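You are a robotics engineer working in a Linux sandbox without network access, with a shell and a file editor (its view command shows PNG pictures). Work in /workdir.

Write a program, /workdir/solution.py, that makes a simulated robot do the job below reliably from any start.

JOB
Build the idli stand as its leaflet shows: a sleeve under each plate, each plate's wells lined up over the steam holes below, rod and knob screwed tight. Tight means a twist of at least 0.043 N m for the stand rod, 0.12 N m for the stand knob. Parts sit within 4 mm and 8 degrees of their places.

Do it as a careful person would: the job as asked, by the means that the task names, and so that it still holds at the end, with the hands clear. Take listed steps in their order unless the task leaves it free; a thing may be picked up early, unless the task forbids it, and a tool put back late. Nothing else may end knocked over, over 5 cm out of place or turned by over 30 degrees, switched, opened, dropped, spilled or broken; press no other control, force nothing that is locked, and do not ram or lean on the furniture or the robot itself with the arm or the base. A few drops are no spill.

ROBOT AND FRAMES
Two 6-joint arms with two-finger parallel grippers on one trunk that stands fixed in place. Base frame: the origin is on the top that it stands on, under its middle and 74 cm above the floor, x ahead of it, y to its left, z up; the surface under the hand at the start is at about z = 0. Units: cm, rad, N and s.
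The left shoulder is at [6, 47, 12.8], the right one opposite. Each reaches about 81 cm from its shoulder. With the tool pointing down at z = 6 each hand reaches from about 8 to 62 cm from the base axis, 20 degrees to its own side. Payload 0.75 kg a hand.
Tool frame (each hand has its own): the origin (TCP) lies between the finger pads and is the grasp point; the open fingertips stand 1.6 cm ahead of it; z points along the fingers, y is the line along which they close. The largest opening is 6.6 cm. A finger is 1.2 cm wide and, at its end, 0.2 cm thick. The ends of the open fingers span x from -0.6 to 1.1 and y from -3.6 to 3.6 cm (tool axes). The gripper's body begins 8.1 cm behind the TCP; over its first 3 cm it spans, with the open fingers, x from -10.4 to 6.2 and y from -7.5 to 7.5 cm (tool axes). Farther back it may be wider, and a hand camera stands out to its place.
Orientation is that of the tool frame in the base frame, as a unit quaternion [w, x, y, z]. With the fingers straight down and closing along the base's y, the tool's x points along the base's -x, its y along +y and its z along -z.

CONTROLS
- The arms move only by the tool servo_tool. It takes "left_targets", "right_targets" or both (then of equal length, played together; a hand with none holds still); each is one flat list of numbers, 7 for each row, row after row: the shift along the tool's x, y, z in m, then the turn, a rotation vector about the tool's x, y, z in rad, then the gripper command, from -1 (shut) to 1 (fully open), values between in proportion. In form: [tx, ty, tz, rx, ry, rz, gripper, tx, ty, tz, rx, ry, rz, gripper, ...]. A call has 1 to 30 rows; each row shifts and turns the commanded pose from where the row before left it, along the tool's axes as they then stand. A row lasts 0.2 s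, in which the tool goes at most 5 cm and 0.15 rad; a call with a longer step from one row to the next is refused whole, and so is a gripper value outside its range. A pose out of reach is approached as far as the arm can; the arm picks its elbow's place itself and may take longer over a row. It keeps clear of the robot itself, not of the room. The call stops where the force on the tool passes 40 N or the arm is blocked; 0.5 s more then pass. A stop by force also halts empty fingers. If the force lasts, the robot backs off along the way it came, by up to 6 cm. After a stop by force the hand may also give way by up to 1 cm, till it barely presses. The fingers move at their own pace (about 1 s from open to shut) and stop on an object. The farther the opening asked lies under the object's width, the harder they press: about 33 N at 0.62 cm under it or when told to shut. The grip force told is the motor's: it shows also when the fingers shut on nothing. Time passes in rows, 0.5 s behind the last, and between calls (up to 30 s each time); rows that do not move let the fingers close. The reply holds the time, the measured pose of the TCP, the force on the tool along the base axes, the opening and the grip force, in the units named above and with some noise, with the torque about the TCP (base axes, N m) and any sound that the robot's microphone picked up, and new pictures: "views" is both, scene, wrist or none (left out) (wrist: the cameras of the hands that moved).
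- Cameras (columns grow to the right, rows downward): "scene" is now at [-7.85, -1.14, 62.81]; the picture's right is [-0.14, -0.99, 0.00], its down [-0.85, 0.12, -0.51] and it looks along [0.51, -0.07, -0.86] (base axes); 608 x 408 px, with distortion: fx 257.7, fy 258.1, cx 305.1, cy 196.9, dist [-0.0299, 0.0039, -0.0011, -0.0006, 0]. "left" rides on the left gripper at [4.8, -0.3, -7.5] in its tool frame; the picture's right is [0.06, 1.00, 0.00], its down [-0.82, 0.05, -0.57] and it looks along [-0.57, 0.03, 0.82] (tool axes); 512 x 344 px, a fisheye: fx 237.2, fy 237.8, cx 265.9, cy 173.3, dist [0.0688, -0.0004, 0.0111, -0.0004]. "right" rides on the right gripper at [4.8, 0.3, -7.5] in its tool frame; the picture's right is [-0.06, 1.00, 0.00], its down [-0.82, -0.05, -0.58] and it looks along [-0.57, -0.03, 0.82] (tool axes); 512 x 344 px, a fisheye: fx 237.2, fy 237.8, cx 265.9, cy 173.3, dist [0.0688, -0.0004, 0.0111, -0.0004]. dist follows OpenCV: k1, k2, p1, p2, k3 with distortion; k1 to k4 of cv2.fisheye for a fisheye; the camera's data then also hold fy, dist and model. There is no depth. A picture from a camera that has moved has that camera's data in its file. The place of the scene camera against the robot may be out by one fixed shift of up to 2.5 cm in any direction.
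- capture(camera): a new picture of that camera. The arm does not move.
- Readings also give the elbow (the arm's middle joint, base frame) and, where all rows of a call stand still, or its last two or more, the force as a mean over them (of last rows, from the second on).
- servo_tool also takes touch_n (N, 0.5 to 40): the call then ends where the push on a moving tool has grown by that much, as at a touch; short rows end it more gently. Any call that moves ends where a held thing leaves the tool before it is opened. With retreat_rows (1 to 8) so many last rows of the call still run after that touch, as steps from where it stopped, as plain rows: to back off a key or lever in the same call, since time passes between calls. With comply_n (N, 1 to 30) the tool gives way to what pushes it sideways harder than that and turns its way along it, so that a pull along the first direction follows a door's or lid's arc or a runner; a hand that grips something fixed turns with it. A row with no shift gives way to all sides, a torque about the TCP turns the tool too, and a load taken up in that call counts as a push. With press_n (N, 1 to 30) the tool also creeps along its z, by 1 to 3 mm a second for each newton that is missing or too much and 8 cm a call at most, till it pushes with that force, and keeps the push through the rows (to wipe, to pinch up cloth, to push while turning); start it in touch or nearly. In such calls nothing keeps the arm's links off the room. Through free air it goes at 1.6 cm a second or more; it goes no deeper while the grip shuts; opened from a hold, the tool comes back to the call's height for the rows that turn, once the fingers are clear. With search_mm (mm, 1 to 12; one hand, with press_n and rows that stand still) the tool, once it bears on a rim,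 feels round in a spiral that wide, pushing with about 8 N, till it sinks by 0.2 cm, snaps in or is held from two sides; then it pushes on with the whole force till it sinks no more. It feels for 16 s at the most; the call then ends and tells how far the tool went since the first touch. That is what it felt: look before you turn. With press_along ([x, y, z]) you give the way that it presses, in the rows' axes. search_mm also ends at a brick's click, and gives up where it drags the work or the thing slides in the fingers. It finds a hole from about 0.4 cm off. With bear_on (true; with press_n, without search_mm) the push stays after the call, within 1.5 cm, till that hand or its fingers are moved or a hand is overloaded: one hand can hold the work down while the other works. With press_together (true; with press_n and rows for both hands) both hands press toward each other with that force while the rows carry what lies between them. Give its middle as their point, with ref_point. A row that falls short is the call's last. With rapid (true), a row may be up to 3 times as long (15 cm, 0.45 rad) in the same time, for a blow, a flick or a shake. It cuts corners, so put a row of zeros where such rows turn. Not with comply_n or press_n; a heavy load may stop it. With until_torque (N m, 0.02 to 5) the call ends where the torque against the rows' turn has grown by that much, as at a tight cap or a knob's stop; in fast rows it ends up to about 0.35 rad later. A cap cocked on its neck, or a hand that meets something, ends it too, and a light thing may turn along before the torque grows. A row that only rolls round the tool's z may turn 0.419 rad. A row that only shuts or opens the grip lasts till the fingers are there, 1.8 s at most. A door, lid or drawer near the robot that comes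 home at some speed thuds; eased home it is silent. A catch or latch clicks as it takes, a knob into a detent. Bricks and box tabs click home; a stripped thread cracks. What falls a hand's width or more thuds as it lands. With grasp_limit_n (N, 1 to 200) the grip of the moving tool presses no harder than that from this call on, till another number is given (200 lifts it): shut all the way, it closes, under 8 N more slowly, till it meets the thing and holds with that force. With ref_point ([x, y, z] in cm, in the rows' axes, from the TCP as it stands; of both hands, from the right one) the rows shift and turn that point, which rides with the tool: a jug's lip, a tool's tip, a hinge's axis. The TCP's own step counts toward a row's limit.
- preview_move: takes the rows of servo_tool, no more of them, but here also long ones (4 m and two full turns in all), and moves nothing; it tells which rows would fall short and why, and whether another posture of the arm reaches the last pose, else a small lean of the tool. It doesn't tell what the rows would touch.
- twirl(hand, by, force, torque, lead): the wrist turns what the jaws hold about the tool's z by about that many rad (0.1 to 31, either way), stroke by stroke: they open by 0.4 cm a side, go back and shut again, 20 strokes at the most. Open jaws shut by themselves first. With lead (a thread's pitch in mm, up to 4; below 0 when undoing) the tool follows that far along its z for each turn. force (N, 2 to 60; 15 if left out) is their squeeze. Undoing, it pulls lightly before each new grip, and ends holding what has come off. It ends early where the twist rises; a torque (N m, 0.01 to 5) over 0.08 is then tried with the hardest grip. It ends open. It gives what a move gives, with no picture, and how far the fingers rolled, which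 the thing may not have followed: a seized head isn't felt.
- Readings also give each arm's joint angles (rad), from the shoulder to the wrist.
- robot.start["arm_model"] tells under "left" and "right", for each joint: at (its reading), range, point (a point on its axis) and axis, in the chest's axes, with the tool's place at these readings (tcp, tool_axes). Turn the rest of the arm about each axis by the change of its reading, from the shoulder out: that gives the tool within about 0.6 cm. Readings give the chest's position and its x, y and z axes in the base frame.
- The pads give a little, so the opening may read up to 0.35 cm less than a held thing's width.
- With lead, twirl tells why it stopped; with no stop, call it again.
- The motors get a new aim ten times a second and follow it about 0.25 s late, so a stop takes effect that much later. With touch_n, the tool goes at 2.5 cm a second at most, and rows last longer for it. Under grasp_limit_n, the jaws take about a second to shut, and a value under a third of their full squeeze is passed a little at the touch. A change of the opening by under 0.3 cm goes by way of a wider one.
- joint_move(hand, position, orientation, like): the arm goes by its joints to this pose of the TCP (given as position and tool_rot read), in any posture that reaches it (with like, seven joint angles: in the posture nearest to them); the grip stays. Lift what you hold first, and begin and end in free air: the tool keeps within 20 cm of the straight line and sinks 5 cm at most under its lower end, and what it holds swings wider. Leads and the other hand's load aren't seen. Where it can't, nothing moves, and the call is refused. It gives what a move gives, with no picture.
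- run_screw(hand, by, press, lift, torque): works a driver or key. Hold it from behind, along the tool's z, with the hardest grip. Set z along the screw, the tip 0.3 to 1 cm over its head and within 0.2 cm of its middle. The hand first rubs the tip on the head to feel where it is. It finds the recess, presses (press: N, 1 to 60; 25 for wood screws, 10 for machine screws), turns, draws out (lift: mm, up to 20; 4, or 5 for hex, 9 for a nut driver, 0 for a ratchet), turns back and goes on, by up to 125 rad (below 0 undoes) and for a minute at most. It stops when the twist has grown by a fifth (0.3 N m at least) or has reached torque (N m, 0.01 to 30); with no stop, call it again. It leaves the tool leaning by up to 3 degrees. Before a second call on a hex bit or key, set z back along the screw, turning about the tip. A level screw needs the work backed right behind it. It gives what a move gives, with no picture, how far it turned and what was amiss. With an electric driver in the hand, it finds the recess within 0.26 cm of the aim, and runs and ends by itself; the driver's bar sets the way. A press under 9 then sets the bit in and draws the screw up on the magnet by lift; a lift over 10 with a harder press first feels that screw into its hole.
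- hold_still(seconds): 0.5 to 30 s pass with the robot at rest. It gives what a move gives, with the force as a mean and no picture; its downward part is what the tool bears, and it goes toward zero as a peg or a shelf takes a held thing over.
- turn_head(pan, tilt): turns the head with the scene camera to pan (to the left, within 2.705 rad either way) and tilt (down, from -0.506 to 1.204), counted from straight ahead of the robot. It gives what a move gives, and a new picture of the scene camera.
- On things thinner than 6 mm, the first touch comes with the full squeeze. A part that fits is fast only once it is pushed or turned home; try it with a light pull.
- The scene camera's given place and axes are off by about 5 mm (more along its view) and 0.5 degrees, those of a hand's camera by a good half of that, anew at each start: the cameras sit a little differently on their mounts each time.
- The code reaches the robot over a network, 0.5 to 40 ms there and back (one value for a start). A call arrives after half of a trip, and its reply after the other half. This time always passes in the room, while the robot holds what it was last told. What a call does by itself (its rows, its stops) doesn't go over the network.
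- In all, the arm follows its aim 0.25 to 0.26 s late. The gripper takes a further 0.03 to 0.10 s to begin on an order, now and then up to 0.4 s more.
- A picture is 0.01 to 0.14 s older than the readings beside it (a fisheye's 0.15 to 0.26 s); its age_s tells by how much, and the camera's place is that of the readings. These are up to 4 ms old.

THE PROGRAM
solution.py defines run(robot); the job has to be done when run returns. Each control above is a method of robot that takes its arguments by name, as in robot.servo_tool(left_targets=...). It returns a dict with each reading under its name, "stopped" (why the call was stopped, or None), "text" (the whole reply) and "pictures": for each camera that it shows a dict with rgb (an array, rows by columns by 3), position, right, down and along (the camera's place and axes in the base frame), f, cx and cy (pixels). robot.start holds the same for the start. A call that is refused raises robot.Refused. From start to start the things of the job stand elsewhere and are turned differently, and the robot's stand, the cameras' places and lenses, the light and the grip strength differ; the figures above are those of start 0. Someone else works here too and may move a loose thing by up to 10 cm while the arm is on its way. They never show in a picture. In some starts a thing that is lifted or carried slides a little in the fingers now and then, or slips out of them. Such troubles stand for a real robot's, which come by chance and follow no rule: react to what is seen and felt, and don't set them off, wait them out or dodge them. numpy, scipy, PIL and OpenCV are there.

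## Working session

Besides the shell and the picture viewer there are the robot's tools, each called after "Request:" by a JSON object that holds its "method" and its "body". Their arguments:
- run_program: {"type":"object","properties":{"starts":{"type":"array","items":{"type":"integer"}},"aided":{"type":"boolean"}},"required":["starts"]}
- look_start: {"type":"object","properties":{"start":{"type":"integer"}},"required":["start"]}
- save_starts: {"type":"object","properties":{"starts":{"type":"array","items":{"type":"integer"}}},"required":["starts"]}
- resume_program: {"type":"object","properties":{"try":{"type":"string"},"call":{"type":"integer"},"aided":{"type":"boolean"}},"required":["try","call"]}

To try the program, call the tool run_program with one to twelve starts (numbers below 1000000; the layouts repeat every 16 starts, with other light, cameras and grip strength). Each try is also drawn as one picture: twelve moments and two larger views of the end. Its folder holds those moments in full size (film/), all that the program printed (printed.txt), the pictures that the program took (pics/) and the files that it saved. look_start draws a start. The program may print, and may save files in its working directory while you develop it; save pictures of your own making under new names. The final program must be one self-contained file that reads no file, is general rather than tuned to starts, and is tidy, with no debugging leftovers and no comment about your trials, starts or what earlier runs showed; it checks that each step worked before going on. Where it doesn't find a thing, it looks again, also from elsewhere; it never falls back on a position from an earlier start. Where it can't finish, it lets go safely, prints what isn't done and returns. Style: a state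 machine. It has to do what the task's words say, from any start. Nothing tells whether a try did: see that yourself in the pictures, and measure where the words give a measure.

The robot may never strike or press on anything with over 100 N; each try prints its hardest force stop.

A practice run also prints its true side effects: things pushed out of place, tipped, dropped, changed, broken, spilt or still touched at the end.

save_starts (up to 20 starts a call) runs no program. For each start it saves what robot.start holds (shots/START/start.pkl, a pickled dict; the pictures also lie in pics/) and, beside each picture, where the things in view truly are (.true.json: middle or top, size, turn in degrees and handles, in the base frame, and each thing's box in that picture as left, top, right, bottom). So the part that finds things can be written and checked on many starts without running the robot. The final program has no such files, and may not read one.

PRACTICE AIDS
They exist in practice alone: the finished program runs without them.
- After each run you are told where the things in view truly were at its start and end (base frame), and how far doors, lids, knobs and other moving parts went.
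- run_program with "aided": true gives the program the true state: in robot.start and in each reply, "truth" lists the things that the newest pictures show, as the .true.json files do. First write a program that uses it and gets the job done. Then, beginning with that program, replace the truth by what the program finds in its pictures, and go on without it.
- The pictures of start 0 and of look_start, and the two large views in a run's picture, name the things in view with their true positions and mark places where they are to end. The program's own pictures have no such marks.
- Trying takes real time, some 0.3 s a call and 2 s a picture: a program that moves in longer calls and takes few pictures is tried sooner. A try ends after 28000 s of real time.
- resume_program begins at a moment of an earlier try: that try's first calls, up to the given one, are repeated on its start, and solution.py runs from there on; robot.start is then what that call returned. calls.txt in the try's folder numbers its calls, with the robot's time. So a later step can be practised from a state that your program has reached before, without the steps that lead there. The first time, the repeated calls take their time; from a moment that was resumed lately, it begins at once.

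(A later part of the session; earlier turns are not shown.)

View /workdir/runs/002_start1/pics/000_scene.png

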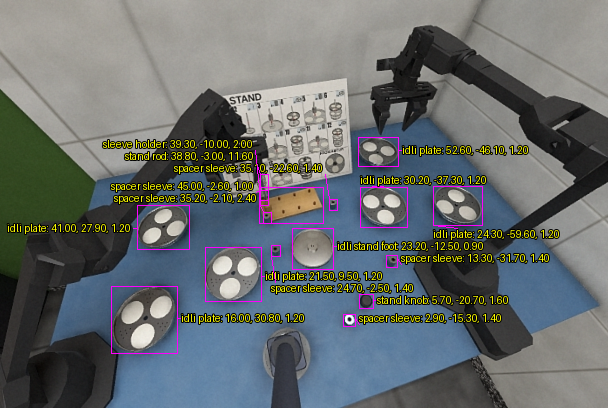

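```bash
cd /workdir; python3 -c "
import json,pickle
for s in range(16):
    T={}
    for c in ['scene','left','right']:
        for t in json.load(open(f'shots/{s}/pics/000_{c}.true.json'))['things']:
            T[(t['name'],tuple(t['centre']))]=t
    st=pickle.load(open(f'shots/{s}/start.pkl','rb'))
    print('== start',s, st['left_position'],st['right_position'],st['head pan, tilt'], st['arm_model']['left']['point'][1], st['arm_model']['right']['point'][1])
    for k in sorted(T):
        t=T[k]; print('   ',t['name'],t['centre'],t['size'],t['yaw'],t['tilt'],t['foot_top_z'],[x for x in t if x not in ('name','centre','size','yaw','tilt','foot_top_z','box')])
"
```

```text
== start 0 [34.34, 23.75, 23.14] [27.43, -8.88, 26.43] [-0.14, 1.031] [6.0, 47.0, 0.0] [6.0, -47.0, 0.0]
    idli plate [25.3, 39.4, 1.2] [14.0, 14.0, 2.4] -17.0 0 [0.0, 2.4] []
    idli plate [26.3, -43.8, 1.2] [14.0, 14.0, 2.4] 135.0 0 [0.0, 2.4] []
    idli plate [28.7, -20.2, 1.2] [14.0, 14.0, 2.4] -68.0 0 [0.0, 2.4] []
    idli plate [29.2, 21.0, 1.2] [14.0, 14.0, 2.4] -90.0 0 [0.0, 2.4] []
    idli plate [48.3, -31.2, 1.2] [14.0, 14.0, 2.4] 93.0 0 [0.0, 2.4] []
    idli plate [50.0, 39.5, 1.2] [14.0, 14.0, 2.4] -3.0 0 [0.0, 2.4] []
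    idli stand foot [29.8, 6.6, 0.9] [11.6, 11.6, 1.8] -90.0 0 [0.0, 1.8] []
    sleeve holder [46.1, 7.3, 2.0] [18.5, 8.4, 4.0] -91.0 0 [0.0, 4.0] []
    spacer sleeve [13.3, -8.1, 1.4] [2.2, 2.2, 2.8] -135.0 0 [0.0, 2.8] []
    spacer sleeve [13.7, 6.1, 1.4] [2.2, 2.2, 2.8] -176.0 0 [0.0, 2.8] []
    spacer sleeve [17.9, 7.9, 1.4] [2.2, 2.2, 2.8] -7.0 0 [0.0, 2.8] []
    spacer sleeve [30.9, -3.2, 1.4] [2.2, 2.2, 2.8] -56.0 0 [0.0, 2.8] []
    spacer sleeve [41.0, 28.7, 1.4] [2.2, 2.2, 2.8] -178.0 0 [0.0, 2.8] []
    spacer sleeve [47.9, -7.0, 1.4] [2.2, 2.2, 2.8] 36.0 0 [0.0, 2.8] []
    stand knob [13.5, -19.7, 1.6] [3.0, 3.0, 3.2] 64.0 0 [0.0, 3.2] []
    stand rod [46.0, 14.4, 11.6] [0.8, 0.8, 21.1] -91.0 1 [1.0, 22.1] []
== start 1 [35.12, 2.67, 20.76] [38.93, -38.13, 24.89] [-0.271, 0.927] [6.0, 47.0, 0.0] [6.0, -47.0, 0.0]
    idli plate [16.0, 30.8, 1.2] [14.0, 14.0, 2.4] -154.0 0 [0.0, 2.4] []
    idli plate [21.5, 9.5, 1.2] [14.0, 14.0, 2.4] -168.0 0 [0.0, 2.4] []
    idli plate [24.3, -59.6, 1.2] [14.0, 14.0, 2.4] 114.0 0 [0.0, 2.4] []
    idli plate [30.2, -37.3, 1.2] [14.0, 14.0, 2.4] -44.0 0 [0.0, 2.4] []
    idli plate [41.0, 27.9, 1.2] [14.0, 14.0, 2.4] 155.0 0 [0.0, 2.4] []
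    idli plate [52.6, -46.1, 1.2] [14.0, 14.0, 2.4] 55.0 0 [0.0, 2.4] []
    idli stand foot [23.2, -12.5, 0.9] [11.6, 11.6, 1.8] -90.0 0 [0.0, 1.8] []
    sleeve holder [39.3, -10.0, 2.0] [18.5, 8.4, 4.0] -88.0 0 [0.0, 4.0] []
    spacer sleeve [2.9, -15.3, 1.4] [2.2, 2.2, 2.8] -32.0 0 [0.0, 2.8] []
    spacer sleeve [13.3, -31.7, 1.4] [2.2, 2.2, 2.8] -170.0 0 [0.0, 2.8] []
    spacer sleeve [24.7, -2.5, 1.4] [2.2, 2.2, 2.8] -126.0 0 [0.0, 2.8] []
    spacer sleeve [35.1, -22.6, 1.4] [2.2, 2.2, 2.8] 64.0 0 [0.0, 2.8] []
    spacer sleeve [35.2, -2.1, 2.4] [2.2, 2.2, 2.8] -52.0 0 [1.0, 3.8] []
    spacer sleeve [45.0, -2.6, 1.0] [2.2, 2.2, 2.8] 94.0 90 [-0.4, 2.5] []
    stand knob [5.7, -20.7, 1.6] [3.0, 3.0, 3.2] -127.0 0 [0.0, 3.2] []
    stand rod [38.8, -3.0, 11.6] [0.8, 0.8, 21.1] -88.0 1 [1.0, 22.1] []
== start 2 [32.89, 12.6, 24.0] [30.87, -17.11, 28.79] [-0.148, 0.993] [6.0, 47.0, 0.0] [6.0, -47.0, 0.0]
    idli plate [30.9, -49.0, 1.2] [14.0, 14.0, 2.4] -56.0 0 [0.0, 2.4] []
    idli plate [30.9, 16.7, 1.2] [14.0, 14.0, 2.4] -89.0 0 [0.0, 2.4] []
    idli plate [31.7, -26.0, 1.2] [14.0, 14.0, 2.4] -53.0 0 [0.0, 2.4] []
    idli plate [32.9, 34.2, 1.2] [14.0, 14.0, 2.4] 108.0 0 [0.0, 2.4] []
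    idli plate [52.1, -34.6, 1.2] [14.0, 14.0, 2.4] 8.0 0 [0.0, 2.4] []
    idli plate [55.0, 30.2, 1.2] [14.0, 14.0, 2.4] 173.0 0 [0.0, 2.4] []
    idli stand foot [28.1, -0.1, 0.9] [11.6, 11.6, 1.8] -104.0 0 [0.0, 1.8] []
    sleeve holder [42.0, -3.7, 2.0] [18.5, 8.4, 4.0] -88.0 0 [0.0, 4.0] []
    spacer sleeve [17.1, 0.0, 1.4] [2.2, 2.2, 2.8] 172.0 0 [0.0, 2.8] []
    spacer sleeve [21.7, -12.7, 1.4] [2.2, 2.2, 2.8] -112.0 0 [0.0, 2.8] []
    spacer sleeve [42.2, 9.8, 1.4] [2.2, 2.2, 2.8] 154.0 0 [0.0, 2.8] []
    spacer sleeve [44.2, -15.2, 1.0] [2.2, 2.2, 2.8] -178.0 90 [-0.4, 2.5] []
    spacer sleeve [46.4, -19.7, 1.4] [2.2, 2.2, 2.8] 149.0 0 [0.0, 2.8] []
    spacer sleeve [50.0, 2.0, 1.4] [2.2, 2.2, 2.8] -1.0 0 [0.0, 2.8] []
    stand knob [11.4, -12.0, 1.6] [3.0, 3.0, 3.2] -156.0 0 [0.0, 3.2] []
    stand rod [41.5, 3.4, 11.6] [0.8, 0.8, 21.1] -88.0 1 [1.0, 22.1] []
== start 3 [28.85, -0.8, 20.81] [36.43, -33.31, 24.29] [-0.229, 1.1] [6.0, 47.0, 0.0] [6.0, -47.0, 0.0]
    idli plate [24.8, -58.4, 1.2] [14.0, 14.0, 2.4] 156.0 0 [0.0, 2.4] []
    idli plate [29.1, 8.7, 1.2] [14.0, 14.0, 2.4] -85.0 0 [0.0, 2.4] []
    idli plate [30.6, -27.8, 1.2] [14.0, 14.0, 2.4] -75.0 0 [0.0, 2.4] []
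    idli plate [30.8, 33.7, 1.2] [14.0, 14.0, 2.4] -120.0 0 [0.0, 2.4] []
    idli plate [52.5, 29.0, 1.2] [14.0, 14.0, 2.4] 74.0 0 [0.0, 2.4] []
    idli plate [58.3, -45.3, 1.2] [14.0, 14.0, 2.4] 21.0 0 [0.0, 2.4] []
    idli stand foot [12.9, -13.9, 0.9] [11.6, 11.6, 1.8] -80.0 0 [0.0, 1.8] []
    sleeve holder [43.7, -7.5, 2.0] [18.5, 8.4, 4.0] -90.0 0 [0.0, 4.0] []
    spacer sleeve [14.0, 2.6, 1.4] [2.2, 2.2, 2.8] -107.0 0 [0.0, 2.8] []
    spacer sleeve [28.8, -16.2, 1.4] [2.2, 2.2, 2.8] 163.0 0 [0.0, 2.8] []
    spacer sleeve [30.5, -2.1, 1.4] [2.2, 2.2, 2.8] 162.0 0 [0.0, 2.8] []
    spacer sleeve [35.7, -10.2, 1.4] [2.2, 2.2, 2.8] -136.0 0 [0.0, 2.8] []
    spacer sleeve [36.5, -5.3, 1.4] [2.2, 2.2, 2.8] -80.0 0 [0.0, 2.8] []
    spacer sleeve [43.6, -39.1, 1.4] [2.2, 2.2, 2.8] -47.0 0 [0.0, 2.8] []
    stand knob [9.7, -24.4, 1.6] [3.0, 3.0, 3.2] -135.0 0 [0.0, 3.2] []
    stand rod [43.5, -0.4, 11.6] [0.8, 0.8, 21.1] -90.0 1 [1.0, 22.1] []
== start 4 [33.2, 11.74, 20.92] [33.13, -11.96, 23.83] [-0.15, 0.941] [6.0, 47.0, 0.0] [6.0, -47.0, 0.0]
    idli plate [14.8, 25.6, 1.2] [14.0, 14.0, 2.4] 78.0 0 [0.0, 2.4] []
    idli plate [22.9, -20.5, 1.2] [14.0, 14.0, 2.4] -162.0 0 [0.0, 2.4] []
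    idli plate [27.8, -40.9, 1.2] [14.0, 14.0, 2.4] 70.0 0 [0.0, 2.4] []
    idli plate [35.0, 38.6, 1.2] [14.0, 14.0, 2.4] -86.0 0 [0.0, 2.4] []
    idli plate [52.3, -38.9, 1.2] [14.0, 14.0, 2.4] -176.0 0 [0.0, 2.4] []
    idli plate [56.2, 34.5, 1.2] [14.0, 14.0, 2.4] 113.0 0 [0.0, 2.4] []
    idli stand foot [20.7, 4.6, 0.9] [11.6, 11.6, 1.8] 100.0 0 [0.0, 1.8] []
    sleeve holder [43.3, 4.4, 2.0] [18.5, 8.4, 4.0] -90.0 0 [0.0, 4.0] []
    spacer sleeve [19.0, -6.0, 1.4] [2.2, 2.2, 2.8] 157.0 0 [0.0, 2.8] []
    spacer sleeve [31.6, 6.9, 1.4] [2.2, 2.2, 2.8] 179.0 0 [0.0, 2.8] []
    spacer sleeve [32.9, 12.4, 1.4] [2.2, 2.2, 2.8] -130.0 0 [0.0, 2.8] []
    spacer sleeve [36.1, -13.0, 1.4] [2.2, 2.2, 2.8] 162.0 0 [0.0, 2.8] []
    spacer sleeve [39.0, -25.5, 1.4] [2.2, 2.2, 2.8] 137.0 0 [0.0, 2.8] []
    spacer sleeve [40.7, -16.4, 1.4] [2.2, 2.2, 2.8] 119.0 0 [0.0, 2.8] []
    stand knob [24.2, -7.3, 1.6] [3.0, 3.0, 3.2] -21.0 0 [0.0, 3.2] []
    stand rod [43.0, 11.4, 11.6] [0.8, 0.8, 21.1] -90.0 1 [1.0, 22.1] []
== start 5 [33.9, 9.42, 20.84] [30.78, -17.2, 23.79] [-0.239, 1.011] [6.0, 47.0, 0.0] [6.0, -47.0, 0.0]
    idli plate [21.0, -60.3, 1.2] [14.0, 14.0, 2.4] 149.0 0 [0.0, 2.4] []
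    idli plate [22.6, 30.4, 1.2] [14.0, 14.0, 2.4] -55.0 0 [0.0, 2.4] []
    idli plate [28.6, 10.6, 1.2] [14.0, 14.0, 2.4] -90.0 0 [0.0, 2.4] []
    idli plate [32.1, -32.2, 1.2] [14.0, 14.0, 2.4] -34.0 0 [0.0, 2.4] []
    idli plate [48.2, 30.3, 1.2] [14.0, 14.0, 2.4] -170.0 0 [0.0, 2.4] []
    idli plate [54.7, -42.3, 1.2] [14.0, 14.0, 2.4] 113.0 0 [0.0, 2.4] []
    idli stand foot [30.6, -6.7, 0.9] [11.6, 11.6, 1.8] -71.0 0 [0.0, 1.8] []
    sleeve holder [44.8, -8.2, 2.0] [18.5, 8.4, 4.0] -91.0 0 [0.0, 4.0] []
    spacer sleeve [9.0, -11.3, 1.4] [2.2, 2.2, 2.8] -153.0 0 [0.0, 2.8] []
    spacer sleeve [13.4, -14.7, 1.4] [2.2, 2.2, 2.8] 170.0 0 [0.0, 2.8] []
    spacer sleeve [17.7, -13.3, 1.4] [2.2, 2.2, 2.8] -12.0 0 [0.0, 2.8] []
    spacer sleeve [36.6, -19.1, 1.4] [2.2, 2.2, 2.8] 103.0 0 [0.0, 2.8] []
    spacer sleeve [46.5, -11.6, 2.4] [2.2, 2.2, 2.8] -55.0 0 [1.0, 3.8] []
    spacer sleeve [47.9, 11.1, 1.4] [2.2, 2.2, 2.8] -141.0 0 [0.0, 2.8] []
    stand knob [29.4, -18.8, 1.6] [3.0, 3.0, 3.2] -126.0 0 [0.0, 3.2] []
    stand rod [44.7, -1.1, 11.6] [0.8, 0.8, 21.1] -91.0 1 [1.0, 22.1] []
== start 6 [32.44, 13.74, 20.9] [29.7, -19.09, 26.4] [-0.197, 0.929] [6.0, 47.0, 0.0] [6.0, -47.0, 0.0]
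    idli plate [18.8, 28.7, 1.2] [14.0, 14.0, 2.4] -84.0 0 [0.0, 2.4] []
    idli plate [26.9, 8.5, 1.2] [14.0, 14.0, 2.4] -93.0 0 [0.0, 2.4] []
    idli plate [28.4, -57.3, 1.2] [14.0, 14.0, 2.4] -50.0 0 [0.0, 2.4] []
    idli plate [31.7, -31.0, 1.2] [14.0, 14.0, 2.4] -53.0 0 [0.0, 2.4] []
    idli plate [51.2, -42.3, 1.2] [14.0, 14.0, 2.4] 78.0 0 [0.0, 2.4] []
    idli plate [52.7, 30.5, 1.2] [14.0, 14.0, 2.4] 144.0 0 [0.0, 2.4] []
    idli stand foot [27.4, -7.5, 0.9] [11.6, 11.6, 1.8] -89.0 0 [0.0, 1.8] []
    sleeve holder [44.8, -8.7, 2.0] [18.5, 8.4, 4.0] -85.0 0 [0.0, 4.0] []
    spacer sleeve [9.6, -16.1, 1.4] [2.2, 2.2, 2.8] 141.0 0 [0.0, 2.8] []
    spacer sleeve [11.0, -11.0, 1.4] [2.2, 2.2, 2.8] -142.0 0 [0.0, 2.8] []
    spacer sleeve [14.5, -4.8, 1.4] [2.2, 2.2, 2.8] -41.0 0 [0.0, 2.8] []
    spacer sleeve [32.5, -18.5, 1.4] [2.2, 2.2, 2.8] -176.0 0 [0.0, 2.8] []
    spacer sleeve [37.9, 18.5, 1.4] [2.2, 2.2, 2.8] -50.0 0 [0.0, 2.8] []
    spacer sleeve [40.4, 10.5, 1.4] [2.2, 2.2, 2.8] 148.0 0 [0.0, 2.8] []
    stand knob [17.6, -18.7, 1.6] [3.0, 3.0, 3.2] 114.0 0 [0.0, 3.2] []
    stand rod [44.0, -1.7, 11.6] [0.8, 0.8, 21.1] -85.0 1 [1.0, 22.1] []
== start 7 [36.29, 20.58, 21.02] [33.0, -12.43, 20.9] [-0.063, 1.065] [6.0, 47.0, 0.0] [6.0, -47.0, 0.0]
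    idli plate [10.6, 28.5, 1.2] [14.0, 14.0, 2.4] -165.0 0 [0.0, 2.4] []
    idli plate [29.2, 16.0, 1.2] [14.0, 14.0, 2.4] -90.0 0 [0.0, 2.4] []
    idli plate [32.4, -49.9, 1.2] [14.0, 14.0, 2.4] -138.0 0 [0.0, 2.4] []
    idli plate [34.4, -24.3, 1.2] [14.0, 14.0, 2.4] -25.0 0 [0.0, 2.4] []
    idli plate [36.9, 43.2, 1.2] [14.0, 14.0, 2.4] 83.0 0 [0.0, 2.4] []
    idli plate [56.7, -42.5, 1.2] [14.0, 14.0, 2.4] -63.0 0 [0.0, 2.4] []
    idli stand foot [30.2, 0.4, 0.9] [11.6, 11.6, 1.8] 165.0 0 [0.0, 1.8] []
    sleeve holder [43.7, -2.4, 2.0] [18.5, 8.4, 4.0] -90.0 0 [0.0, 4.0] []
    spacer sleeve [15.8, -18.6, 1.4] [2.2, 2.2, 2.8] 153.0 0 [0.0, 2.8] []
    spacer sleeve [21.6, -9.8, 1.4] [2.2, 2.2, 2.8] -157.0 0 [0.0, 2.8] []
    spacer sleeve [41.1, 28.8, 1.4] [2.2, 2.2, 2.8] -98.0 0 [0.0, 2.8] []
    spacer sleeve [43.7, 18.1, 1.4] [2.2, 2.2, 2.8] -46.0 0 [0.0, 2.8] []
    spacer sleeve [43.8, 10.2, 1.4] [2.2, 2.2, 2.8] 77.0 0 [0.0, 2.8] []
    spacer sleeve [52.0, 26.0, 1.4] [2.2, 2.2, 2.8] -87.0 0 [0.0, 2.8] []
    stand knob [8.0, -0.2, 1.6] [3.0, 3.0, 3.2] 70.0 0 [0.0, 3.2] []
    stand rod [43.5, 4.6, 11.6] [0.8, 0.8, 21.1] -90.0 1 [1.0, 22.1] []
== start 8 [28.78, -0.52, 20.83] [31.07, -45.25, 27.93] [-0.225, 1.124] [6.0, 47.0, 0.0] [6.0, -47.0, 0.0]
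    idli plate [15.4, 7.8, 1.2] [14.0, 14.0, 2.4] 6.0 0 [0.0, 2.4] []
    idli plate [16.2, 29.4, 1.2] [14.0, 14.0, 2.4] 168.0 0 [0.0, 2.4] []
    idli plate [26.5, -60.5, 1.2] [14.0, 14.0, 2.4] -176.0 0 [0.0, 2.4] []
    idli plate [28.2, -37.0, 1.2] [14.0, 14.0, 2.4] -57.0 0 [0.0, 2.4] []
    idli plate [46.5, 27.8, 1.2] [14.0, 14.0, 2.4] -86.0 0 [0.0, 2.4] []
    idli plate [50.9, -51.0, 1.2] [14.0, 14.0, 2.4] 177.0 0 [0.0, 2.4] []
    idli stand foot [18.4, -10.5, 0.9] [11.6, 11.6, 1.8] 81.0 0 [0.0, 1.8] []
    sleeve holder [38.7, -12.4, 2.0] [18.5, 8.4, 4.0] -90.0 0 [0.0, 4.0] []
    spacer sleeve [6.5, -15.8, 1.4] [2.2, 2.2, 2.8] -171.0 0 [0.0, 2.8] []
    spacer sleeve [10.0, -20.7, 1.4] [2.2, 2.2, 2.8] -138.0 0 [0.0, 2.8] []
    spacer sleeve [30.1, -22.6, 1.4] [2.2, 2.2, 2.8] 6.0 0 [0.0, 2.8] []
    spacer sleeve [30.7, 8.8, 1.4] [2.2, 2.2, 2.8] -36.0 0 [0.0, 2.8] []
    spacer sleeve [32.1, -16.9, 1.4] [2.2, 2.2, 2.8] 106.0 0 [0.0, 2.8] []
    spacer sleeve [43.2, -25.5, 1.4] [2.2, 2.2, 2.8] 175.0 0 [0.0, 2.8] []
    stand knob [25.1, -22.5, 1.6] [3.0, 3.0, 3.2] -173.0 0 [0.0, 3.2] []
    stand rod [38.5, -5.4, 11.6] [0.8, 0.8, 21.1] -90.0 1 [1.0, 22.1] []
== start 9 [28.85, -1.29, 20.8] [35.32, -36.53, 27.85] [-0.216, 1.077] [6.0, 47.0, 0.0] [6.0, -47.0, 0.0]
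    idli plate [15.6, -63.7, 1.2] [14.0, 14.0, 2.4] 60.0 0 [0.0, 2.4] []
    idli plate [22.4, 31.8, 1.2] [14.0, 14.0, 2.4] 143.0 0 [0.0, 2.4] []
    idli plate [23.4, 9.0, 1.2] [14.0, 14.0, 2.4] -90.0 0 [0.0, 2.4] []
    idli plate [28.8, -36.9, 1.2] [14.0, 14.0, 2.4] 97.0 0 [0.0, 2.4] []
    idli plate [47.8, 23.0, 1.2] [14.0, 14.0, 2.4] 138.0 0 [0.0, 2.4] []
    idli plate [51.0, -44.5, 1.2] [14.0, 14.0, 2.4] 75.0 0 [0.0, 2.4] []
    idli stand foot [26.3, -13.8, 0.9] [11.6, 11.6, 1.8] -98.0 0 [0.0, 1.8] []
    sleeve holder [38.7, -12.5, 2.0] [18.5, 8.4, 4.0] -90.0 0 [0.0, 4.0] []
    spacer sleeve [8.6, -2.4, 1.4] [2.2, 2.2, 2.8] -24.0 0 [0.0, 2.8] []
    spacer sleeve [10.1, -16.8, 1.4] [2.2, 2.2, 2.8] -154.0 0 [0.0, 2.8] []
    spacer sleeve [15.8, -24.7, 1.4] [2.2, 2.2, 2.8] -103.0 0 [0.0, 2.8] []
    spacer sleeve [19.1, -1.7, 1.4] [2.2, 2.2, 2.8] 21.0 0 [0.0, 2.8] []
    spacer sleeve [35.7, 2.0, 1.4] [2.2, 2.2, 2.8] -79.0 0 [0.0, 2.8] []
    spacer sleeve [42.2, -6.7, 2.4] [2.2, 2.2, 2.8] 75.0 0 [1.0, 3.8] []
    stand knob [37.0, -25.1, 1.6] [3.0, 3.0, 3.2] 176.0 0 [0.0, 3.2] []
    stand rod [38.5, -5.4, 11.6] [0.8, 0.8, 21.1] -90.0 1 [1.0, 22.1] []
== start 10 [31.39, 16.22, 24.04] [28.12, -6.44, 25.24] [-0.042, 1.018] [6.0, 47.0, 0.0] [6.0, -47.0, 0.0]
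    idli plate [27.5, -46.1, 1.2] [14.0, 14.0, 2.4] -77.0 0 [0.0, 2.4] []
    idli plate [28.4, 19.0, 1.2] [14.0, 14.0, 2.4] -12.0 0 [0.0, 2.4] []
    idli plate [31.8, -20.9, 1.2] [14.0, 14.0, 2.4] -61.0 0 [0.0, 2.4] []
    idli plate [32.5, 44.7, 1.2] [14.0, 14.0, 2.4] -85.0 0 [0.0, 2.4] []
    idli plate [52.5, -27.2, 1.2] [14.0, 14.0, 2.4] 119.0 0 [0.0, 2.4] []
    idli plate [55.9, 40.5, 1.2] [14.0, 14.0, 2.4] -110.0 0 [0.0, 2.4] []
    idli stand foot [14.3, 0.6, 0.9] [11.6, 11.6, 1.8] -123.0 0 [0.0, 1.8] []
    sleeve holder [43.7, 2.5, 2.0] [18.5, 8.4, 4.0] -90.0 0 [0.0, 4.0] []
    spacer sleeve [10.8, -15.8, 1.4] [2.2, 2.2, 2.8] -90.0 0 [0.0, 2.8] []
    spacer sleeve [25.6, -6.7, 1.4] [2.2, 2.2, 2.8] -5.0 0 [0.0, 2.8] []
    spacer sleeve [30.4, -3.1, 1.4] [2.2, 2.2, 2.8] -71.0 0 [0.0, 2.8] []
    spacer sleeve [40.9, 26.2, 1.4] [2.2, 2.2, 2.8] -168.0 0 [0.0, 2.8] []
    spacer sleeve [43.5, 19.1, 1.4] [2.2, 2.2, 2.8] 0.0 0 [0.0, 2.8] []
    spacer sleeve [46.9, -11.4, 1.4] [2.2, 2.2, 2.8] 79.0 0 [0.0, 2.8] []
    stand knob [29.8, 2.4, 1.6] [3.0, 3.0, 3.2] -130.0 0 [0.0, 3.2] []
    stand rod [43.5, 9.6, 11.6] [0.8, 0.8, 21.1] -90.0 1 [1.0, 22.1] []
== start 11 [34.4, 7.88, 24.07] [31.4, -16.33, 28.38] [-0.138, 1.068] [6.0, 47.0, 0.0] [6.0, -47.0, 0.0]
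    idli plate [11.7, 14.5, 1.2] [14.0, 14.0, 2.4] -180.0 0 [0.0, 2.4] []
    idli plate [24.2, 34.4, 1.2] [14.0, 14.0, 2.4] -108.0 0 [0.0, 2.4] []
    idli plate [25.1, -44.6, 1.2] [14.0, 14.0, 2.4] -11.0 0 [0.0, 2.4] []
    idli plate [25.7, -23.9, 1.2] [14.0, 14.0, 2.4] -40.0 0 [0.0, 2.4] []
    idli plate [44.1, -36.6, 1.2] [14.0, 14.0, 2.4] 98.0 0 [0.0, 2.4] []
    idli plate [50.6, 32.1, 1.2] [14.0, 14.0, 2.4] 75.0 0 [0.0, 2.4] []
    idli stand foot [22.0, -4.8, 0.9] [11.6, 11.6, 1.8] 80.0 0 [0.0, 1.8] []
    sleeve holder [38.7, -2.5, 2.0] [18.5, 8.4, 4.0] -90.0 0 [0.0, 4.0] []
    spacer sleeve [27.1, 18.8, 1.4] [2.2, 2.2, 2.8] -81.0 0 [0.0, 2.8] []
    spacer sleeve [27.2, 7.7, 1.4] [2.2, 2.2, 2.8] 6.0 0 [0.0, 2.8] []
    spacer sleeve [32.0, -3.5, 1.4] [2.2, 2.2, 2.8] -180.0 0 [0.0, 2.8] []
    spacer sleeve [39.2, -17.5, 1.4] [2.2, 2.2, 2.8] -132.0 0 [0.0, 2.8] []
    spacer sleeve [41.1, -2.6, 2.4] [2.2, 2.2, 2.8] -98.0 0 [1.0, 3.8] []
    spacer sleeve [44.2, -15.2, 1.4] [2.2, 2.2, 2.8] 22.0 0 [0.0, 2.8] []
    stand knob [4.1, -9.4, 1.6] [3.0, 3.0, 3.2] -94.0 0 [0.0, 3.2] []
    stand rod [38.5, 4.6, 11.6] [0.8, 0.8, 21.1] -90.0 1 [1.0, 22.1] []
== start 12 [34.97, 22.71, 20.96] [35.18, -3.33, 20.81] [-0.009, 0.955] [6.0, 47.0, 0.0] [6.0, -47.0, 0.0]
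    idli plate [24.9, -21.8, 1.2] [14.0, 14.0, 2.4] 16.0 0 [0.0, 2.4] []
    idli plate [25.4, -45.5, 1.2] [14.0, 14.0, 2.4] 12.0 0 [0.0, 2.4] []
    idli plate [25.9, 44.4, 1.2] [14.0, 14.0, 2.4] 63.0 0 [0.0, 2.4] []
    idli plate [27.4, 25.9, 1.2] [14.0, 14.0, 2.4] -86.0 0 [0.0, 2.4] []
    idli plate [47.3, -39.8, 1.2] [14.0, 14.0, 2.4] 155.0 0 [0.0, 2.4] []
    idli plate [50.3, 46.6, 1.2] [14.0, 14.0, 2.4] 88.0 0 [0.0, 2.4] []
    idli stand foot [30.3, 3.0, 0.9] [11.6, 11.6, 1.8] -95.0 0 [0.0, 1.8] []
    sleeve holder [42.7, 2.2, 2.0] [18.5, 8.4, 4.0] -91.0 0 [0.0, 4.0] []
    spacer sleeve [16.0, 4.5, 1.4] [2.2, 2.2, 2.8] -175.0 0 [0.0, 2.8] []
    spacer sleeve [38.1, 20.2, 1.4] [2.2, 2.2, 2.8] -78.0 0 [0.0, 2.8] []
    spacer sleeve [43.8, 18.9, 1.4] [2.2, 2.2, 2.8] -36.0 0 [0.0, 2.8] []
    spacer sleeve [44.2, -19.4, 1.4] [2.2, 2.2, 2.8] -23.0 0 [0.0, 2.8] []
    spacer sleeve [46.8, 24.6, 1.4] [2.2, 2.2, 2.8] -105.0 0 [0.0, 2.8] []
    spacer sleeve [50.2, 5.7, 1.4] [2.2, 2.2, 2.8] -14.0 0 [0.0, 2.8] []
    stand knob [22.2, -9.5, 1.6] [3.0, 3.0, 3.2] -165.0 0 [0.0, 3.2] []
    stand rod [42.6, 9.2, 11.6] [0.8, 0.8, 21.1] -91.0 1 [1.0, 22.1] []
== start 13 [32.74, 13.14, 25.48] [32.0, -14.76, 21.02] [-0.169, 1.112] [6.0, 47.0, 0.0] [6.0, -47.0, 0.0]
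    idli plate [19.8, -29.8, 1.2] [14.0, 14.0, 2.4] -78.0 0 [0.0, 2.4] []
    idli plate [20.3, 16.3, 1.2] [14.0, 14.0, 2.4] -171.0 0 [0.0, 2.4] []
    idli plate [25.2, -56.2, 1.2] [14.0, 14.0, 2.4] -65.0 0 [0.0, 2.4] []
    idli plate [32.0, 38.6, 1.2] [14.0, 14.0, 2.4] 90.0 0 [0.0, 2.4] []
    idli plate [47.7, -47.2, 1.2] [14.0, 14.0, 2.4] -28.0 0 [0.0, 2.4] []
    idli plate [52.9, 21.8, 1.2] [14.0, 14.0, 2.4] 18.0 0 [0.0, 2.4] []
    idli stand foot [13.2, -1.3, 0.9] [11.6, 11.6, 1.8] -100.0 0 [0.0, 1.8] []
    sleeve holder [40.4, -8.0, 2.0] [18.5, 8.4, 4.0] -94.0 0 [0.0, 4.0] []
    spacer sleeve [17.9, -13.6, 1.4] [2.2, 2.2, 2.8] 84.0 0 [0.0, 2.8] []
    spacer sleeve [25.1, -5.9, 1.4] [2.2, 2.2, 2.8] -119.0 0 [0.0, 2.8] []
    spacer sleeve [27.9, -14.2, 1.4] [2.2, 2.2, 2.8] -38.0 0 [0.0, 2.8] []
    spacer sleeve [32.4, -32.7, 1.4] [2.2, 2.2, 2.8] 25.0 0 [0.0, 2.8] []
    spacer sleeve [34.3, 11.7, 1.4] [2.2, 2.2, 2.8] -72.0 0 [0.0, 2.8] []
    spacer sleeve [45.1, 4.6, 1.4] [2.2, 2.2, 2.8] -83.0 0 [0.0, 2.8] []
    stand knob [31.0, -4.0, 1.6] [3.0, 3.0, 3.2] 36.0 0 [0.0, 3.2] []
    stand rod [40.6, -0.9, 11.6] [0.8, 0.8, 21.1] -94.0 1 [1.0, 22.1] []
== start 14 [28.78, 0.33, 20.82] [28.41, -34.06, 28.56] [-0.307, 1.11] [6.0, 47.0, 0.0] [6.0, -47.0, 0.0]
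    idli plate [7.0, 24.9, 1.2] [14.0, 14.0, 2.4] -84.0 0 [0.0, 2.4] []
    idli plate [22.1, -59.9, 1.2] [14.0, 14.0, 2.4] -72.0 0 [0.0, 2.4] []
    idli plate [26.3, -38.6, 1.2] [14.0, 14.0, 2.4] -63.0 0 [0.0, 2.4] []
    idli plate [27.1, 5.6, 1.2] [14.0, 14.0, 2.4] -88.0 0 [0.0, 2.4] []
    idli plate [37.9, 28.0, 1.2] [14.0, 14.0, 2.4] -23.0 0 [0.0, 2.4] []
    idli plate [46.9, -49.6, 1.2] [14.0, 14.0, 2.4] 80.0 0 [0.0, 2.4] []
    idli stand foot [18.6, -12.9, 0.9] [11.6, 11.6, 1.8] 61.0 0 [0.0, 1.8] []
    sleeve holder [38.7, -12.5, 2.0] [18.5, 8.4, 4.0] -90.0 0 [0.0, 4.0] []
    spacer sleeve [27.4, -25.5, 1.4] [2.2, 2.2, 2.8] 66.0 0 [0.0, 2.8] []
    spacer sleeve [30.7, -18.4, 1.4] [2.2, 2.2, 2.8] 94.0 0 [0.0, 2.8] []
    spacer sleeve [42.0, -16.7, 2.4] [2.2, 2.2, 2.8] -23.0 0 [1.0, 3.8] []
    spacer sleeve [42.6, -10.3, 2.4] [2.2, 2.2, 2.8] 32.0 0 [1.0, 3.8] []
    spacer sleeve [43.3, 0.0, 1.4] [2.2, 2.2, 2.8] 7.0 0 [0.0, 2.8] []
    spacer sleeve [44.1, -26.4, 1.4] [2.2, 2.2, 2.8] 146.0 0 [0.0, 2.8] []
    stand knob [9.4, -32.6, 1.6] [3.0, 3.0, 3.2] -119.0 0 [0.0, 3.2] []
    stand rod [38.5, -5.4, 11.6] [0.8, 0.8, 21.1] -90.0 1 [1.0, 22.1] []
== start 15 [34.11, 8.69, 20.93] [33.09, -25.52, 28.85] [-0.223, 1.035] [6.0, 47.0, 0.0] [6.0, -47.0, 0.0]
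    idli plate [17.7, 7.3, 1.2] [14.0, 14.0, 2.4] 83.0 0 [0.0, 2.4] []
    idli plate [20.5, 30.9, 1.2] [14.0, 14.0, 2.4] 0.0 0 [0.0, 2.4] []
    idli plate [21.5, -30.7, 1.2] [14.0, 14.0, 2.4] -141.0 0 [0.0, 2.4] []
    idli plate [29.6, -51.3, 1.2] [14.0, 14.0, 2.4] -5.0 0 [0.0, 2.4] []
    idli plate [47.9, 24.9, 1.2] [14.0, 14.0, 2.4] -100.0 0 [0.0, 2.4] []
    idli plate [57.3, -40.5, 1.2] [14.0, 14.0, 2.4] -158.0 0 [0.0, 2.4] []
    idli stand foot [23.5, -9.5, 0.9] [11.6, 11.6, 1.8] -79.0 0 [0.0, 1.8] []
    sleeve holder [45.5, -10.7, 2.0] [18.5, 8.4, 4.0] -80.0 0 [0.0, 4.0] []
    spacer sleeve [31.7, 3.1, 1.4] [2.2, 2.2, 2.8] 137.0 0 [0.0, 2.8] []
    spacer sleeve [31.9, 9.7, 1.4] [2.2, 2.2, 2.8] 65.0 0 [0.0, 2.8] []
    spacer sleeve [33.3, -7.4, 1.4] [2.2, 2.2, 2.8] 68.0 0 [0.0, 2.8] []
    spacer sleeve [34.4, -16.3, 1.4] [2.2, 2.2, 2.8] -48.0 0 [0.0, 2.8] []
    spacer sleeve [37.9, 6.4, 1.4] [2.2, 2.2, 2.8] -102.0 0 [0.0, 2.8] []
    spacer sleeve [48.9, 3.9, 1.4] [2.2, 2.2, 2.8] 135.0 0 [0.0, 2.8] []
    stand knob [41.1, -28.1, 1.6] [3.0, 3.0, 3.2] -140.0 0 [0.0, 3.2] []
    stand rod [44.1, -3.8, 11.6] [0.8, 0.8, 21.1] -80.0 1 [1.0, 22.1] []
```

```bash
cd /workdir; python3 -c "
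import pickle,cv2,numpy as np
ims=[]
for s in range(16):
    st=pickle.load(open(f'shots/{s}/start.pkl','rb'))
    ims.append(st['pictures']['scene']['rgb'][:,:,::-1])
for k in range(4):
    cv2.imwrite(f'pics/m{k}.png',cv2.resize(np.vstack([np.hstack(ims[4*k:4*k+2]),np.hstack(ims[4*k+2:4*k+4])]),None,fx=1.4,fy=1.4,interpolation=cv2.INTER_CUBIC))
"
```

```text
(no output)
```

View /workdir/pics/m0.png

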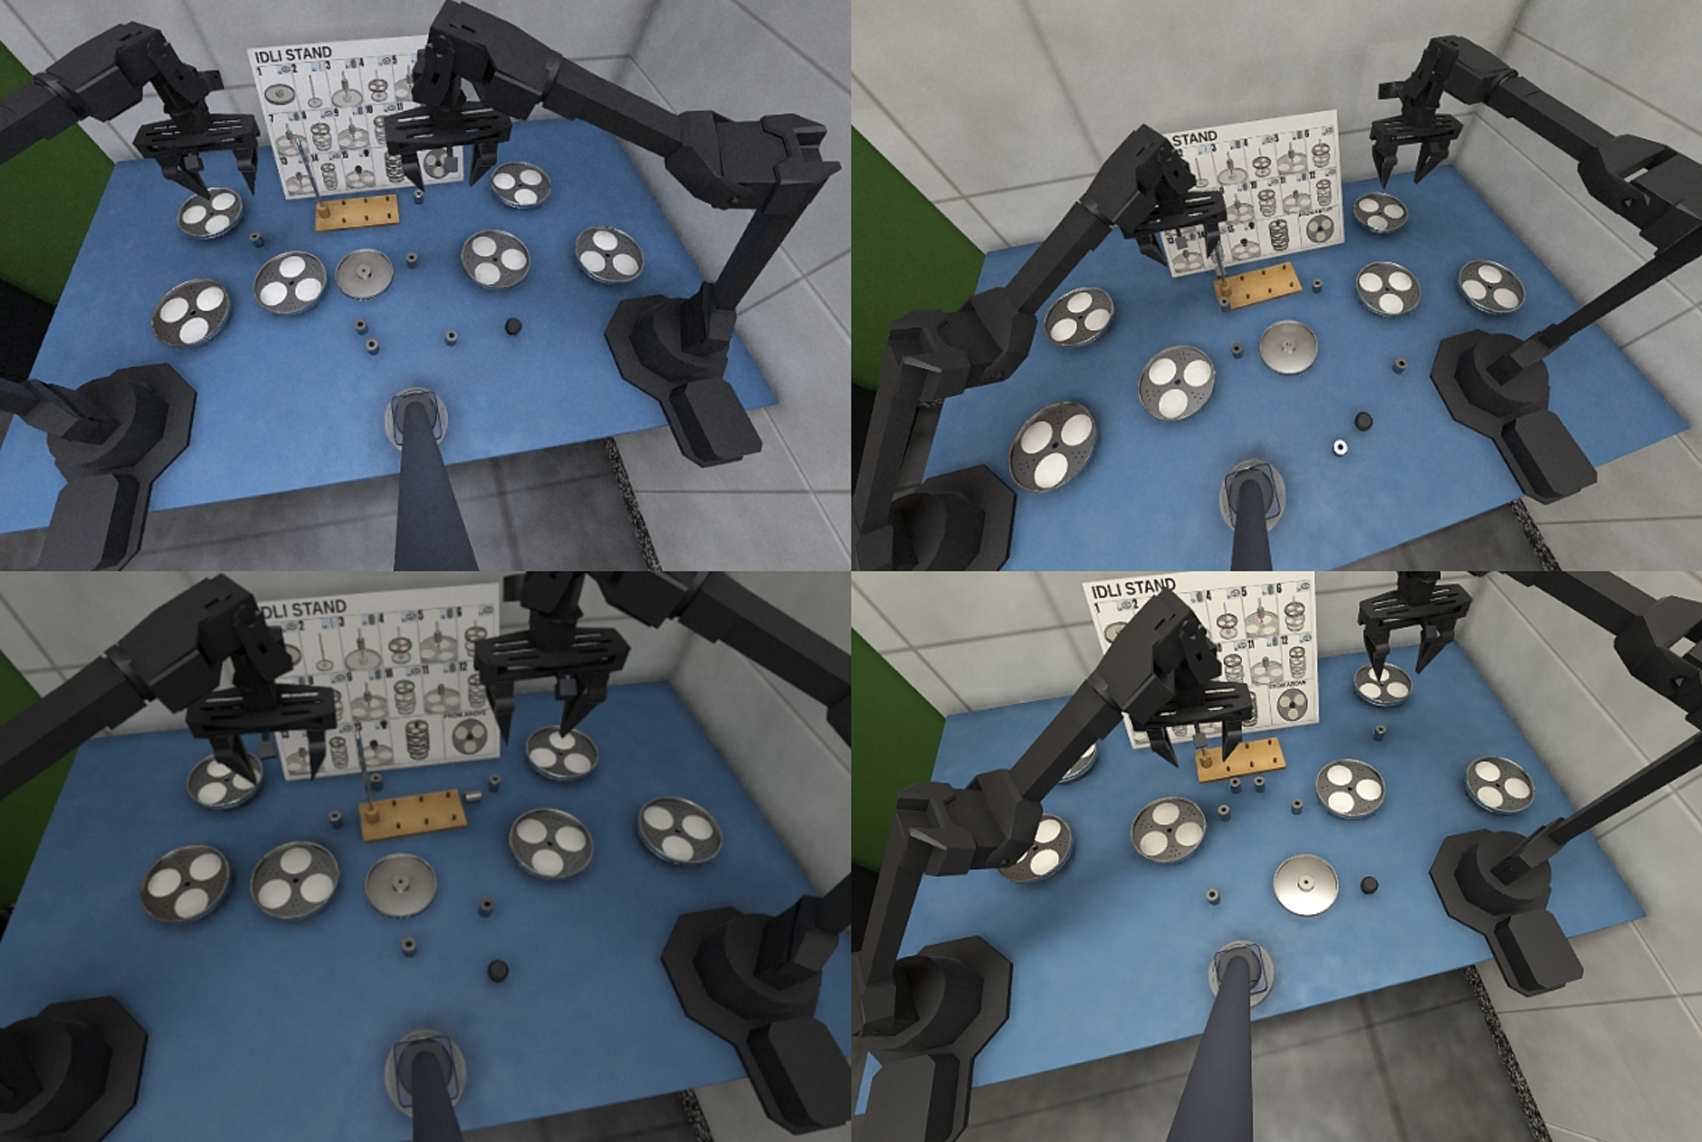

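```bash
mkdir -p /workdir/dev; cd /workdir
cat > solution.py <<'EOF'
import numpy as np, pickle, os, sys
from scipy.spatial.transform import Rotation as Rot

def qR(q): return Rot.from_quat([q[1],q[2],q[3],q[0]]).as_matrix()
def Rq(R):
    q=Rot.from_matrix(R).as_quat(); return [q[3],q[0],q[1],q[2]]
DOWN=np.diag([-1.,1,-1])
def Rz(a): return Rot.from_rotvec([0,0,a]).as_matrix()
def Ry(a): return Rot.from_rotvec([0,a,0]).as_matrix()
def rows(p0,R0,p1,R1,g,v=4.,w=0.14):
    rv=Rot.from_matrix(R0.T@R1).as_rotvec()
    n=int(max(1,np.ceil(np.linalg.norm(p1-p0)/v),np.ceil(np.linalg.norm(rv)/w)))
    out=[];R=R0
    for i in range(n):
        out+=list(R.T@(p1-p0)/n/100)+list(rv/n)+[g]
        R=R@Rot.from_rotvec(rv/n).as_matrix()
    return [float(x) for x in out]
def run(robot):
    print(os.getcwd(), os.listdir('.'), os.path.exists('/workdir/dev'), [a for a in dir(robot) if not a.startswith('_')])
    r=robot.start
    def go(h,p,R,g=1,views='none'):
        nonlocal r
        p0=np.array(r[h+'_position']);R0=qR(r[h+'_tool_rot'])
        r=robot.servo_tool(**{h+'_targets':rows(p0,R0,np.array(p,float),R,g)},views=views)
        print(h,'aim',p,'got',r[h+'_position'],'angerr',np.degrees(Rot.from_matrix(R.T@qR(r[h+'_tool_rot'])).as_rotvec()).round(2),r[h+'_contact_force'],r['stopped'],r['time_s'])
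    for i in range(2):
        r=robot.servo_tool(left_targets=[0,0,0,0,0,0,1]*2)
        print(r['left_position'],r['left_tool_rot'],r['time_s'])
    print(r['text'])
    go('left',[28,35,25],DOWN)
    go('left',[28,35,25],DOWN)
    go('left',[28,35,25],DOWN)
    go('right',[28,-35,25],DOWN)
    r=robot.turn_head(pan=0.1,tilt=0.7)
    print(r['text'])
    go('right',[36,-2,24],Ry(-0.7)@DOWN)
    c=robot.capture(camera='right'); print(c['text'])
    go('right',[44,-2,22],Ry(-0.7)@DOWN,views='wrist')
    go('right',[44,-2,12],Ry(-0.7)@DOWN,views='wrist')
    go('right',[28,-20,20],DOWN)
    go('right',[30,-20,6],DOWN,views='wrist')
    go('right',[20,-20,6],Ry(-0.7)@DOWN,views='wrist')
    go('right',[20,-20,10],DOWN)
    go('right',[30,6.6,6],DOWN,views='wrist')
    go('right',[30.9,-3.2,6],DOWN,views='wrist')
    go('right',[13.5,-19.7,6],DOWN,views='wrist')
EOF
```

```text
(no output)
```

Request:
{"method": "run_program", "body": {"starts": [0], "aided": true}}

```text
start 0: the program ran to its end; ended at 25 s after 18 calls; force stops 0; side effects: none; picture: runs/003_start0/film.png
truly, at the start (base frame, cm): idli stand foot middle [29.8, 6.6, 0.9], turned -90.0 degrees; spacer sleeve middle [30.9, -3.2, 1.4], turned -56.0 degrees; idli plate middle [29.2, 21.0, 1.2], turned -90.0 degrees; spacer sleeve middle [17.9, 7.9, 1.4], turned -7.0 degrees; idli plate middle [28.7, -20.2, 1.2], turned -68.0 degrees; spacer sleeve middle [41.0, 28.7, 1.4], turned -178.0 degrees; idli plate middle [25.3, 39.4, 1.2], turned -17.0 degrees; spacer sleeve middle [13.3, -8.1, 1.4], turned -135.0 degrees; idli plate middle [26.3, -43.8, 1.2], turned 135.0 degrees; spacer sleeve middle [47.9, -7.0, 1.4], turned 36.0 degrees; idli plate middle [50.0, 39.5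, 1.2], turned -3.0 degrees; spacer sleeve middle [13.7, 6.1, 1.4], turned -176.0 degrees; idli plate middle [48.3, -31.2, 1.2], turned 93.0 degrees; stand rod middle [46.0, 14.4, 11.6], turned -91.0 degrees; stand knob middle [13.5, -19.7, 1.6], turned 64.0 degrees; sleeve holder middle [46.1, 7.3, 2.0], turned -91.0 degrees
truly, at the end (base frame, cm): idli stand foot middle [29.8, 6.6, 0.9], turned -90.0 degrees; spacer sleeve middle [30.9, -3.2, 1.4], turned -56.0 degrees; idli plate middle [29.2, 21.0, 1.2], turned -90.0 degrees; spacer sleeve middle [17.9, 7.9, 1.4], turned -7.0 degrees; idli plate middle [28.7, -20.2, 1.2], turned -68.0 degrees; spacer sleeve middle [41.0, 28.7, 1.4], turned -178.0 degrees; idli plate middle [25.3, 39.4, 1.2], turned -17.0 degrees; spacer sleeve middle [13.3, -8.1, 1.4], turned -135.0 degrees; idli plate middle [26.3, -43.8, 1.2], turned 135.0 degrees; spacer sleeve middle [47.9, -7.0, 1.4], turned 36.0 degrees; idli plate middle [50.0, 39.5, 1.2], turned -3.0 degrees; spacer sleeve middle [13.7, 6.1, 1.4], turned -176.0 degrees; idli plate middle [48.3, -31.2, 1.2], turned 93.0 degrees; stand rod middle [46.0, 14.4, 11.6], turned -91.0 degrees; stand knob middle [13.5, -19.7, 1.6], turned 64.0 degrees; sleeve holder middle [46.1, 7.3, 2.0], turned -91.0 degrees
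th: 6.59
right_grip_force: 0.0
right_joint angles: [1.058, 0.309, 0.0, 1.031, 0.003, 1.815, 1.052]
right_elbow: [13.31, -34.09, 39.61]
left joints allow a turn about the tool's z of: [3.665, -2.269]
chest position: [-0.01, 0.0, 12.78]
chest axes: [[1.0, 0.0, 0.0], [0.0, 1.0, 0.0], [0.0, 0.0, 1.0]]
head pan, tilt: [-0.14, 1.031]
left aim [28, 35, 25] got [28.11, 34.7, 25.21] angerr [ 0.11 -0.23 -0.23] [1.1, 0.0, 1.4] None 3.2
left aim [28, 35, 25] got [27.89, 35.13, 24.97] angerr [0.   0.23 0.34] [1.3, -1.3, 2.1] None 4.0
left aim [28, 35, 25] got [27.92, 35.18, 24.93] angerr [0.   0.34 0.23] [1.6, -0.6, 0.6] None 4.7
right aim [28, -35, 25] got [28.18, -34.99, 25.01] angerr [-0.34  0.34  0.11] [2.9, 0.5, 1.7] None 6.6
time_s: 7.9
left_position: [27.91, 35.18, 24.91]
left_tool_rot: [-0.002, 0.001, 1.0, 0.0]
left_contact_force: [0.0, -1.9, 0.4]
left_moment: [0.07, 0.06, 0.01]
left_grip_width: 6.59
left_grip_force: 0.1
left_joint angles: [0.492, -0.36, 0.0, 1.866, 0.002, 1.639, 0.49]
left_elbow: [1.59, 49.41, 43.0]
right_position: [28.15, -34.99, 24.94]
right_tool_rot: [-0.004, 0.0, 1.0, 0.003]
right_contact_force: [2.8, 1.8, 2.0]
right_moment: [-0.1, 0.01, -0.03]
right_grip_width: 6.59
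right_grip_force: 0.2
right_joint angles: [0.489, -0.349, 0.0, 1.857, 0.009, 1.639, 0.49]
right_elbow: [1.9, -49.19, 42.98]
chest position: [-0.01, 0.0, 12.78]
chest axes: [[1.0, 0.0, 0.0], [0.0, 1.0, 0.0], [0.0, 0.0, 1.0]]
head pan, tilt: [0.099, 0.698]
right aim [36, -2, 24] got [35.66, -2.08, 23.91] angerr [ 0.27  0.12 -0.59] [-1.5, -3.2, -0.6] None 10.2
taken
right aim [44, -2, 22] got [43.97, -2.64, 22.16] angerr [ 0.6  -0.28  0.64] [-2.1, -4.2, -1.7] None 11.4
right aim [44, -2, 12] got [44.07, -1.41, 12.49] angerr [-0.58 -0.13  0.09] [0.2, 0.2, 1.2] None 12.8
right aim [28, -20, 20] got [28.37, -19.5, 19.43] angerr [ 0.23 -0.46 -0.34] [1.9, 2.2, 0.6] None 14.7
right aim [30, -20, 6] got [30.26, -20.22, 6.36] angerr [-0.46 -0.11 -0.11] [-0.1, 0.0, 1.3] None 16.1
right aim [20, -20, 6] got [19.78, -19.95, 6.15] angerr [-0.27  0.59  0.59] [-0.1, 0.4, 1.1] None 17.6
right aim [20, -20, 10] got [19.99, -20.23, 9.71] angerr [ 0.69 -1.03 -0.11] [-0.6, -2.2, -1.3] None 19.2
right aim [30, 6.6, 6] got [29.92, 6.77, 5.74] angerr [0.34 0.46 0.  ] [-1.2, -3.1, -0.5] None 21.4
right aim [30.9, -3.2, 6] got [30.83, -2.92, 4.93] angerr [0.92 0.92 0.46] [2.4, 3.9, -1.1] None 22.7
right aim [13.5, -19.7, 6] got [13.74, -20.05, 6.45] angerr [-0.8  -0.92 -0.46] [0.2, 1.8, -0.2] None 24.6
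```

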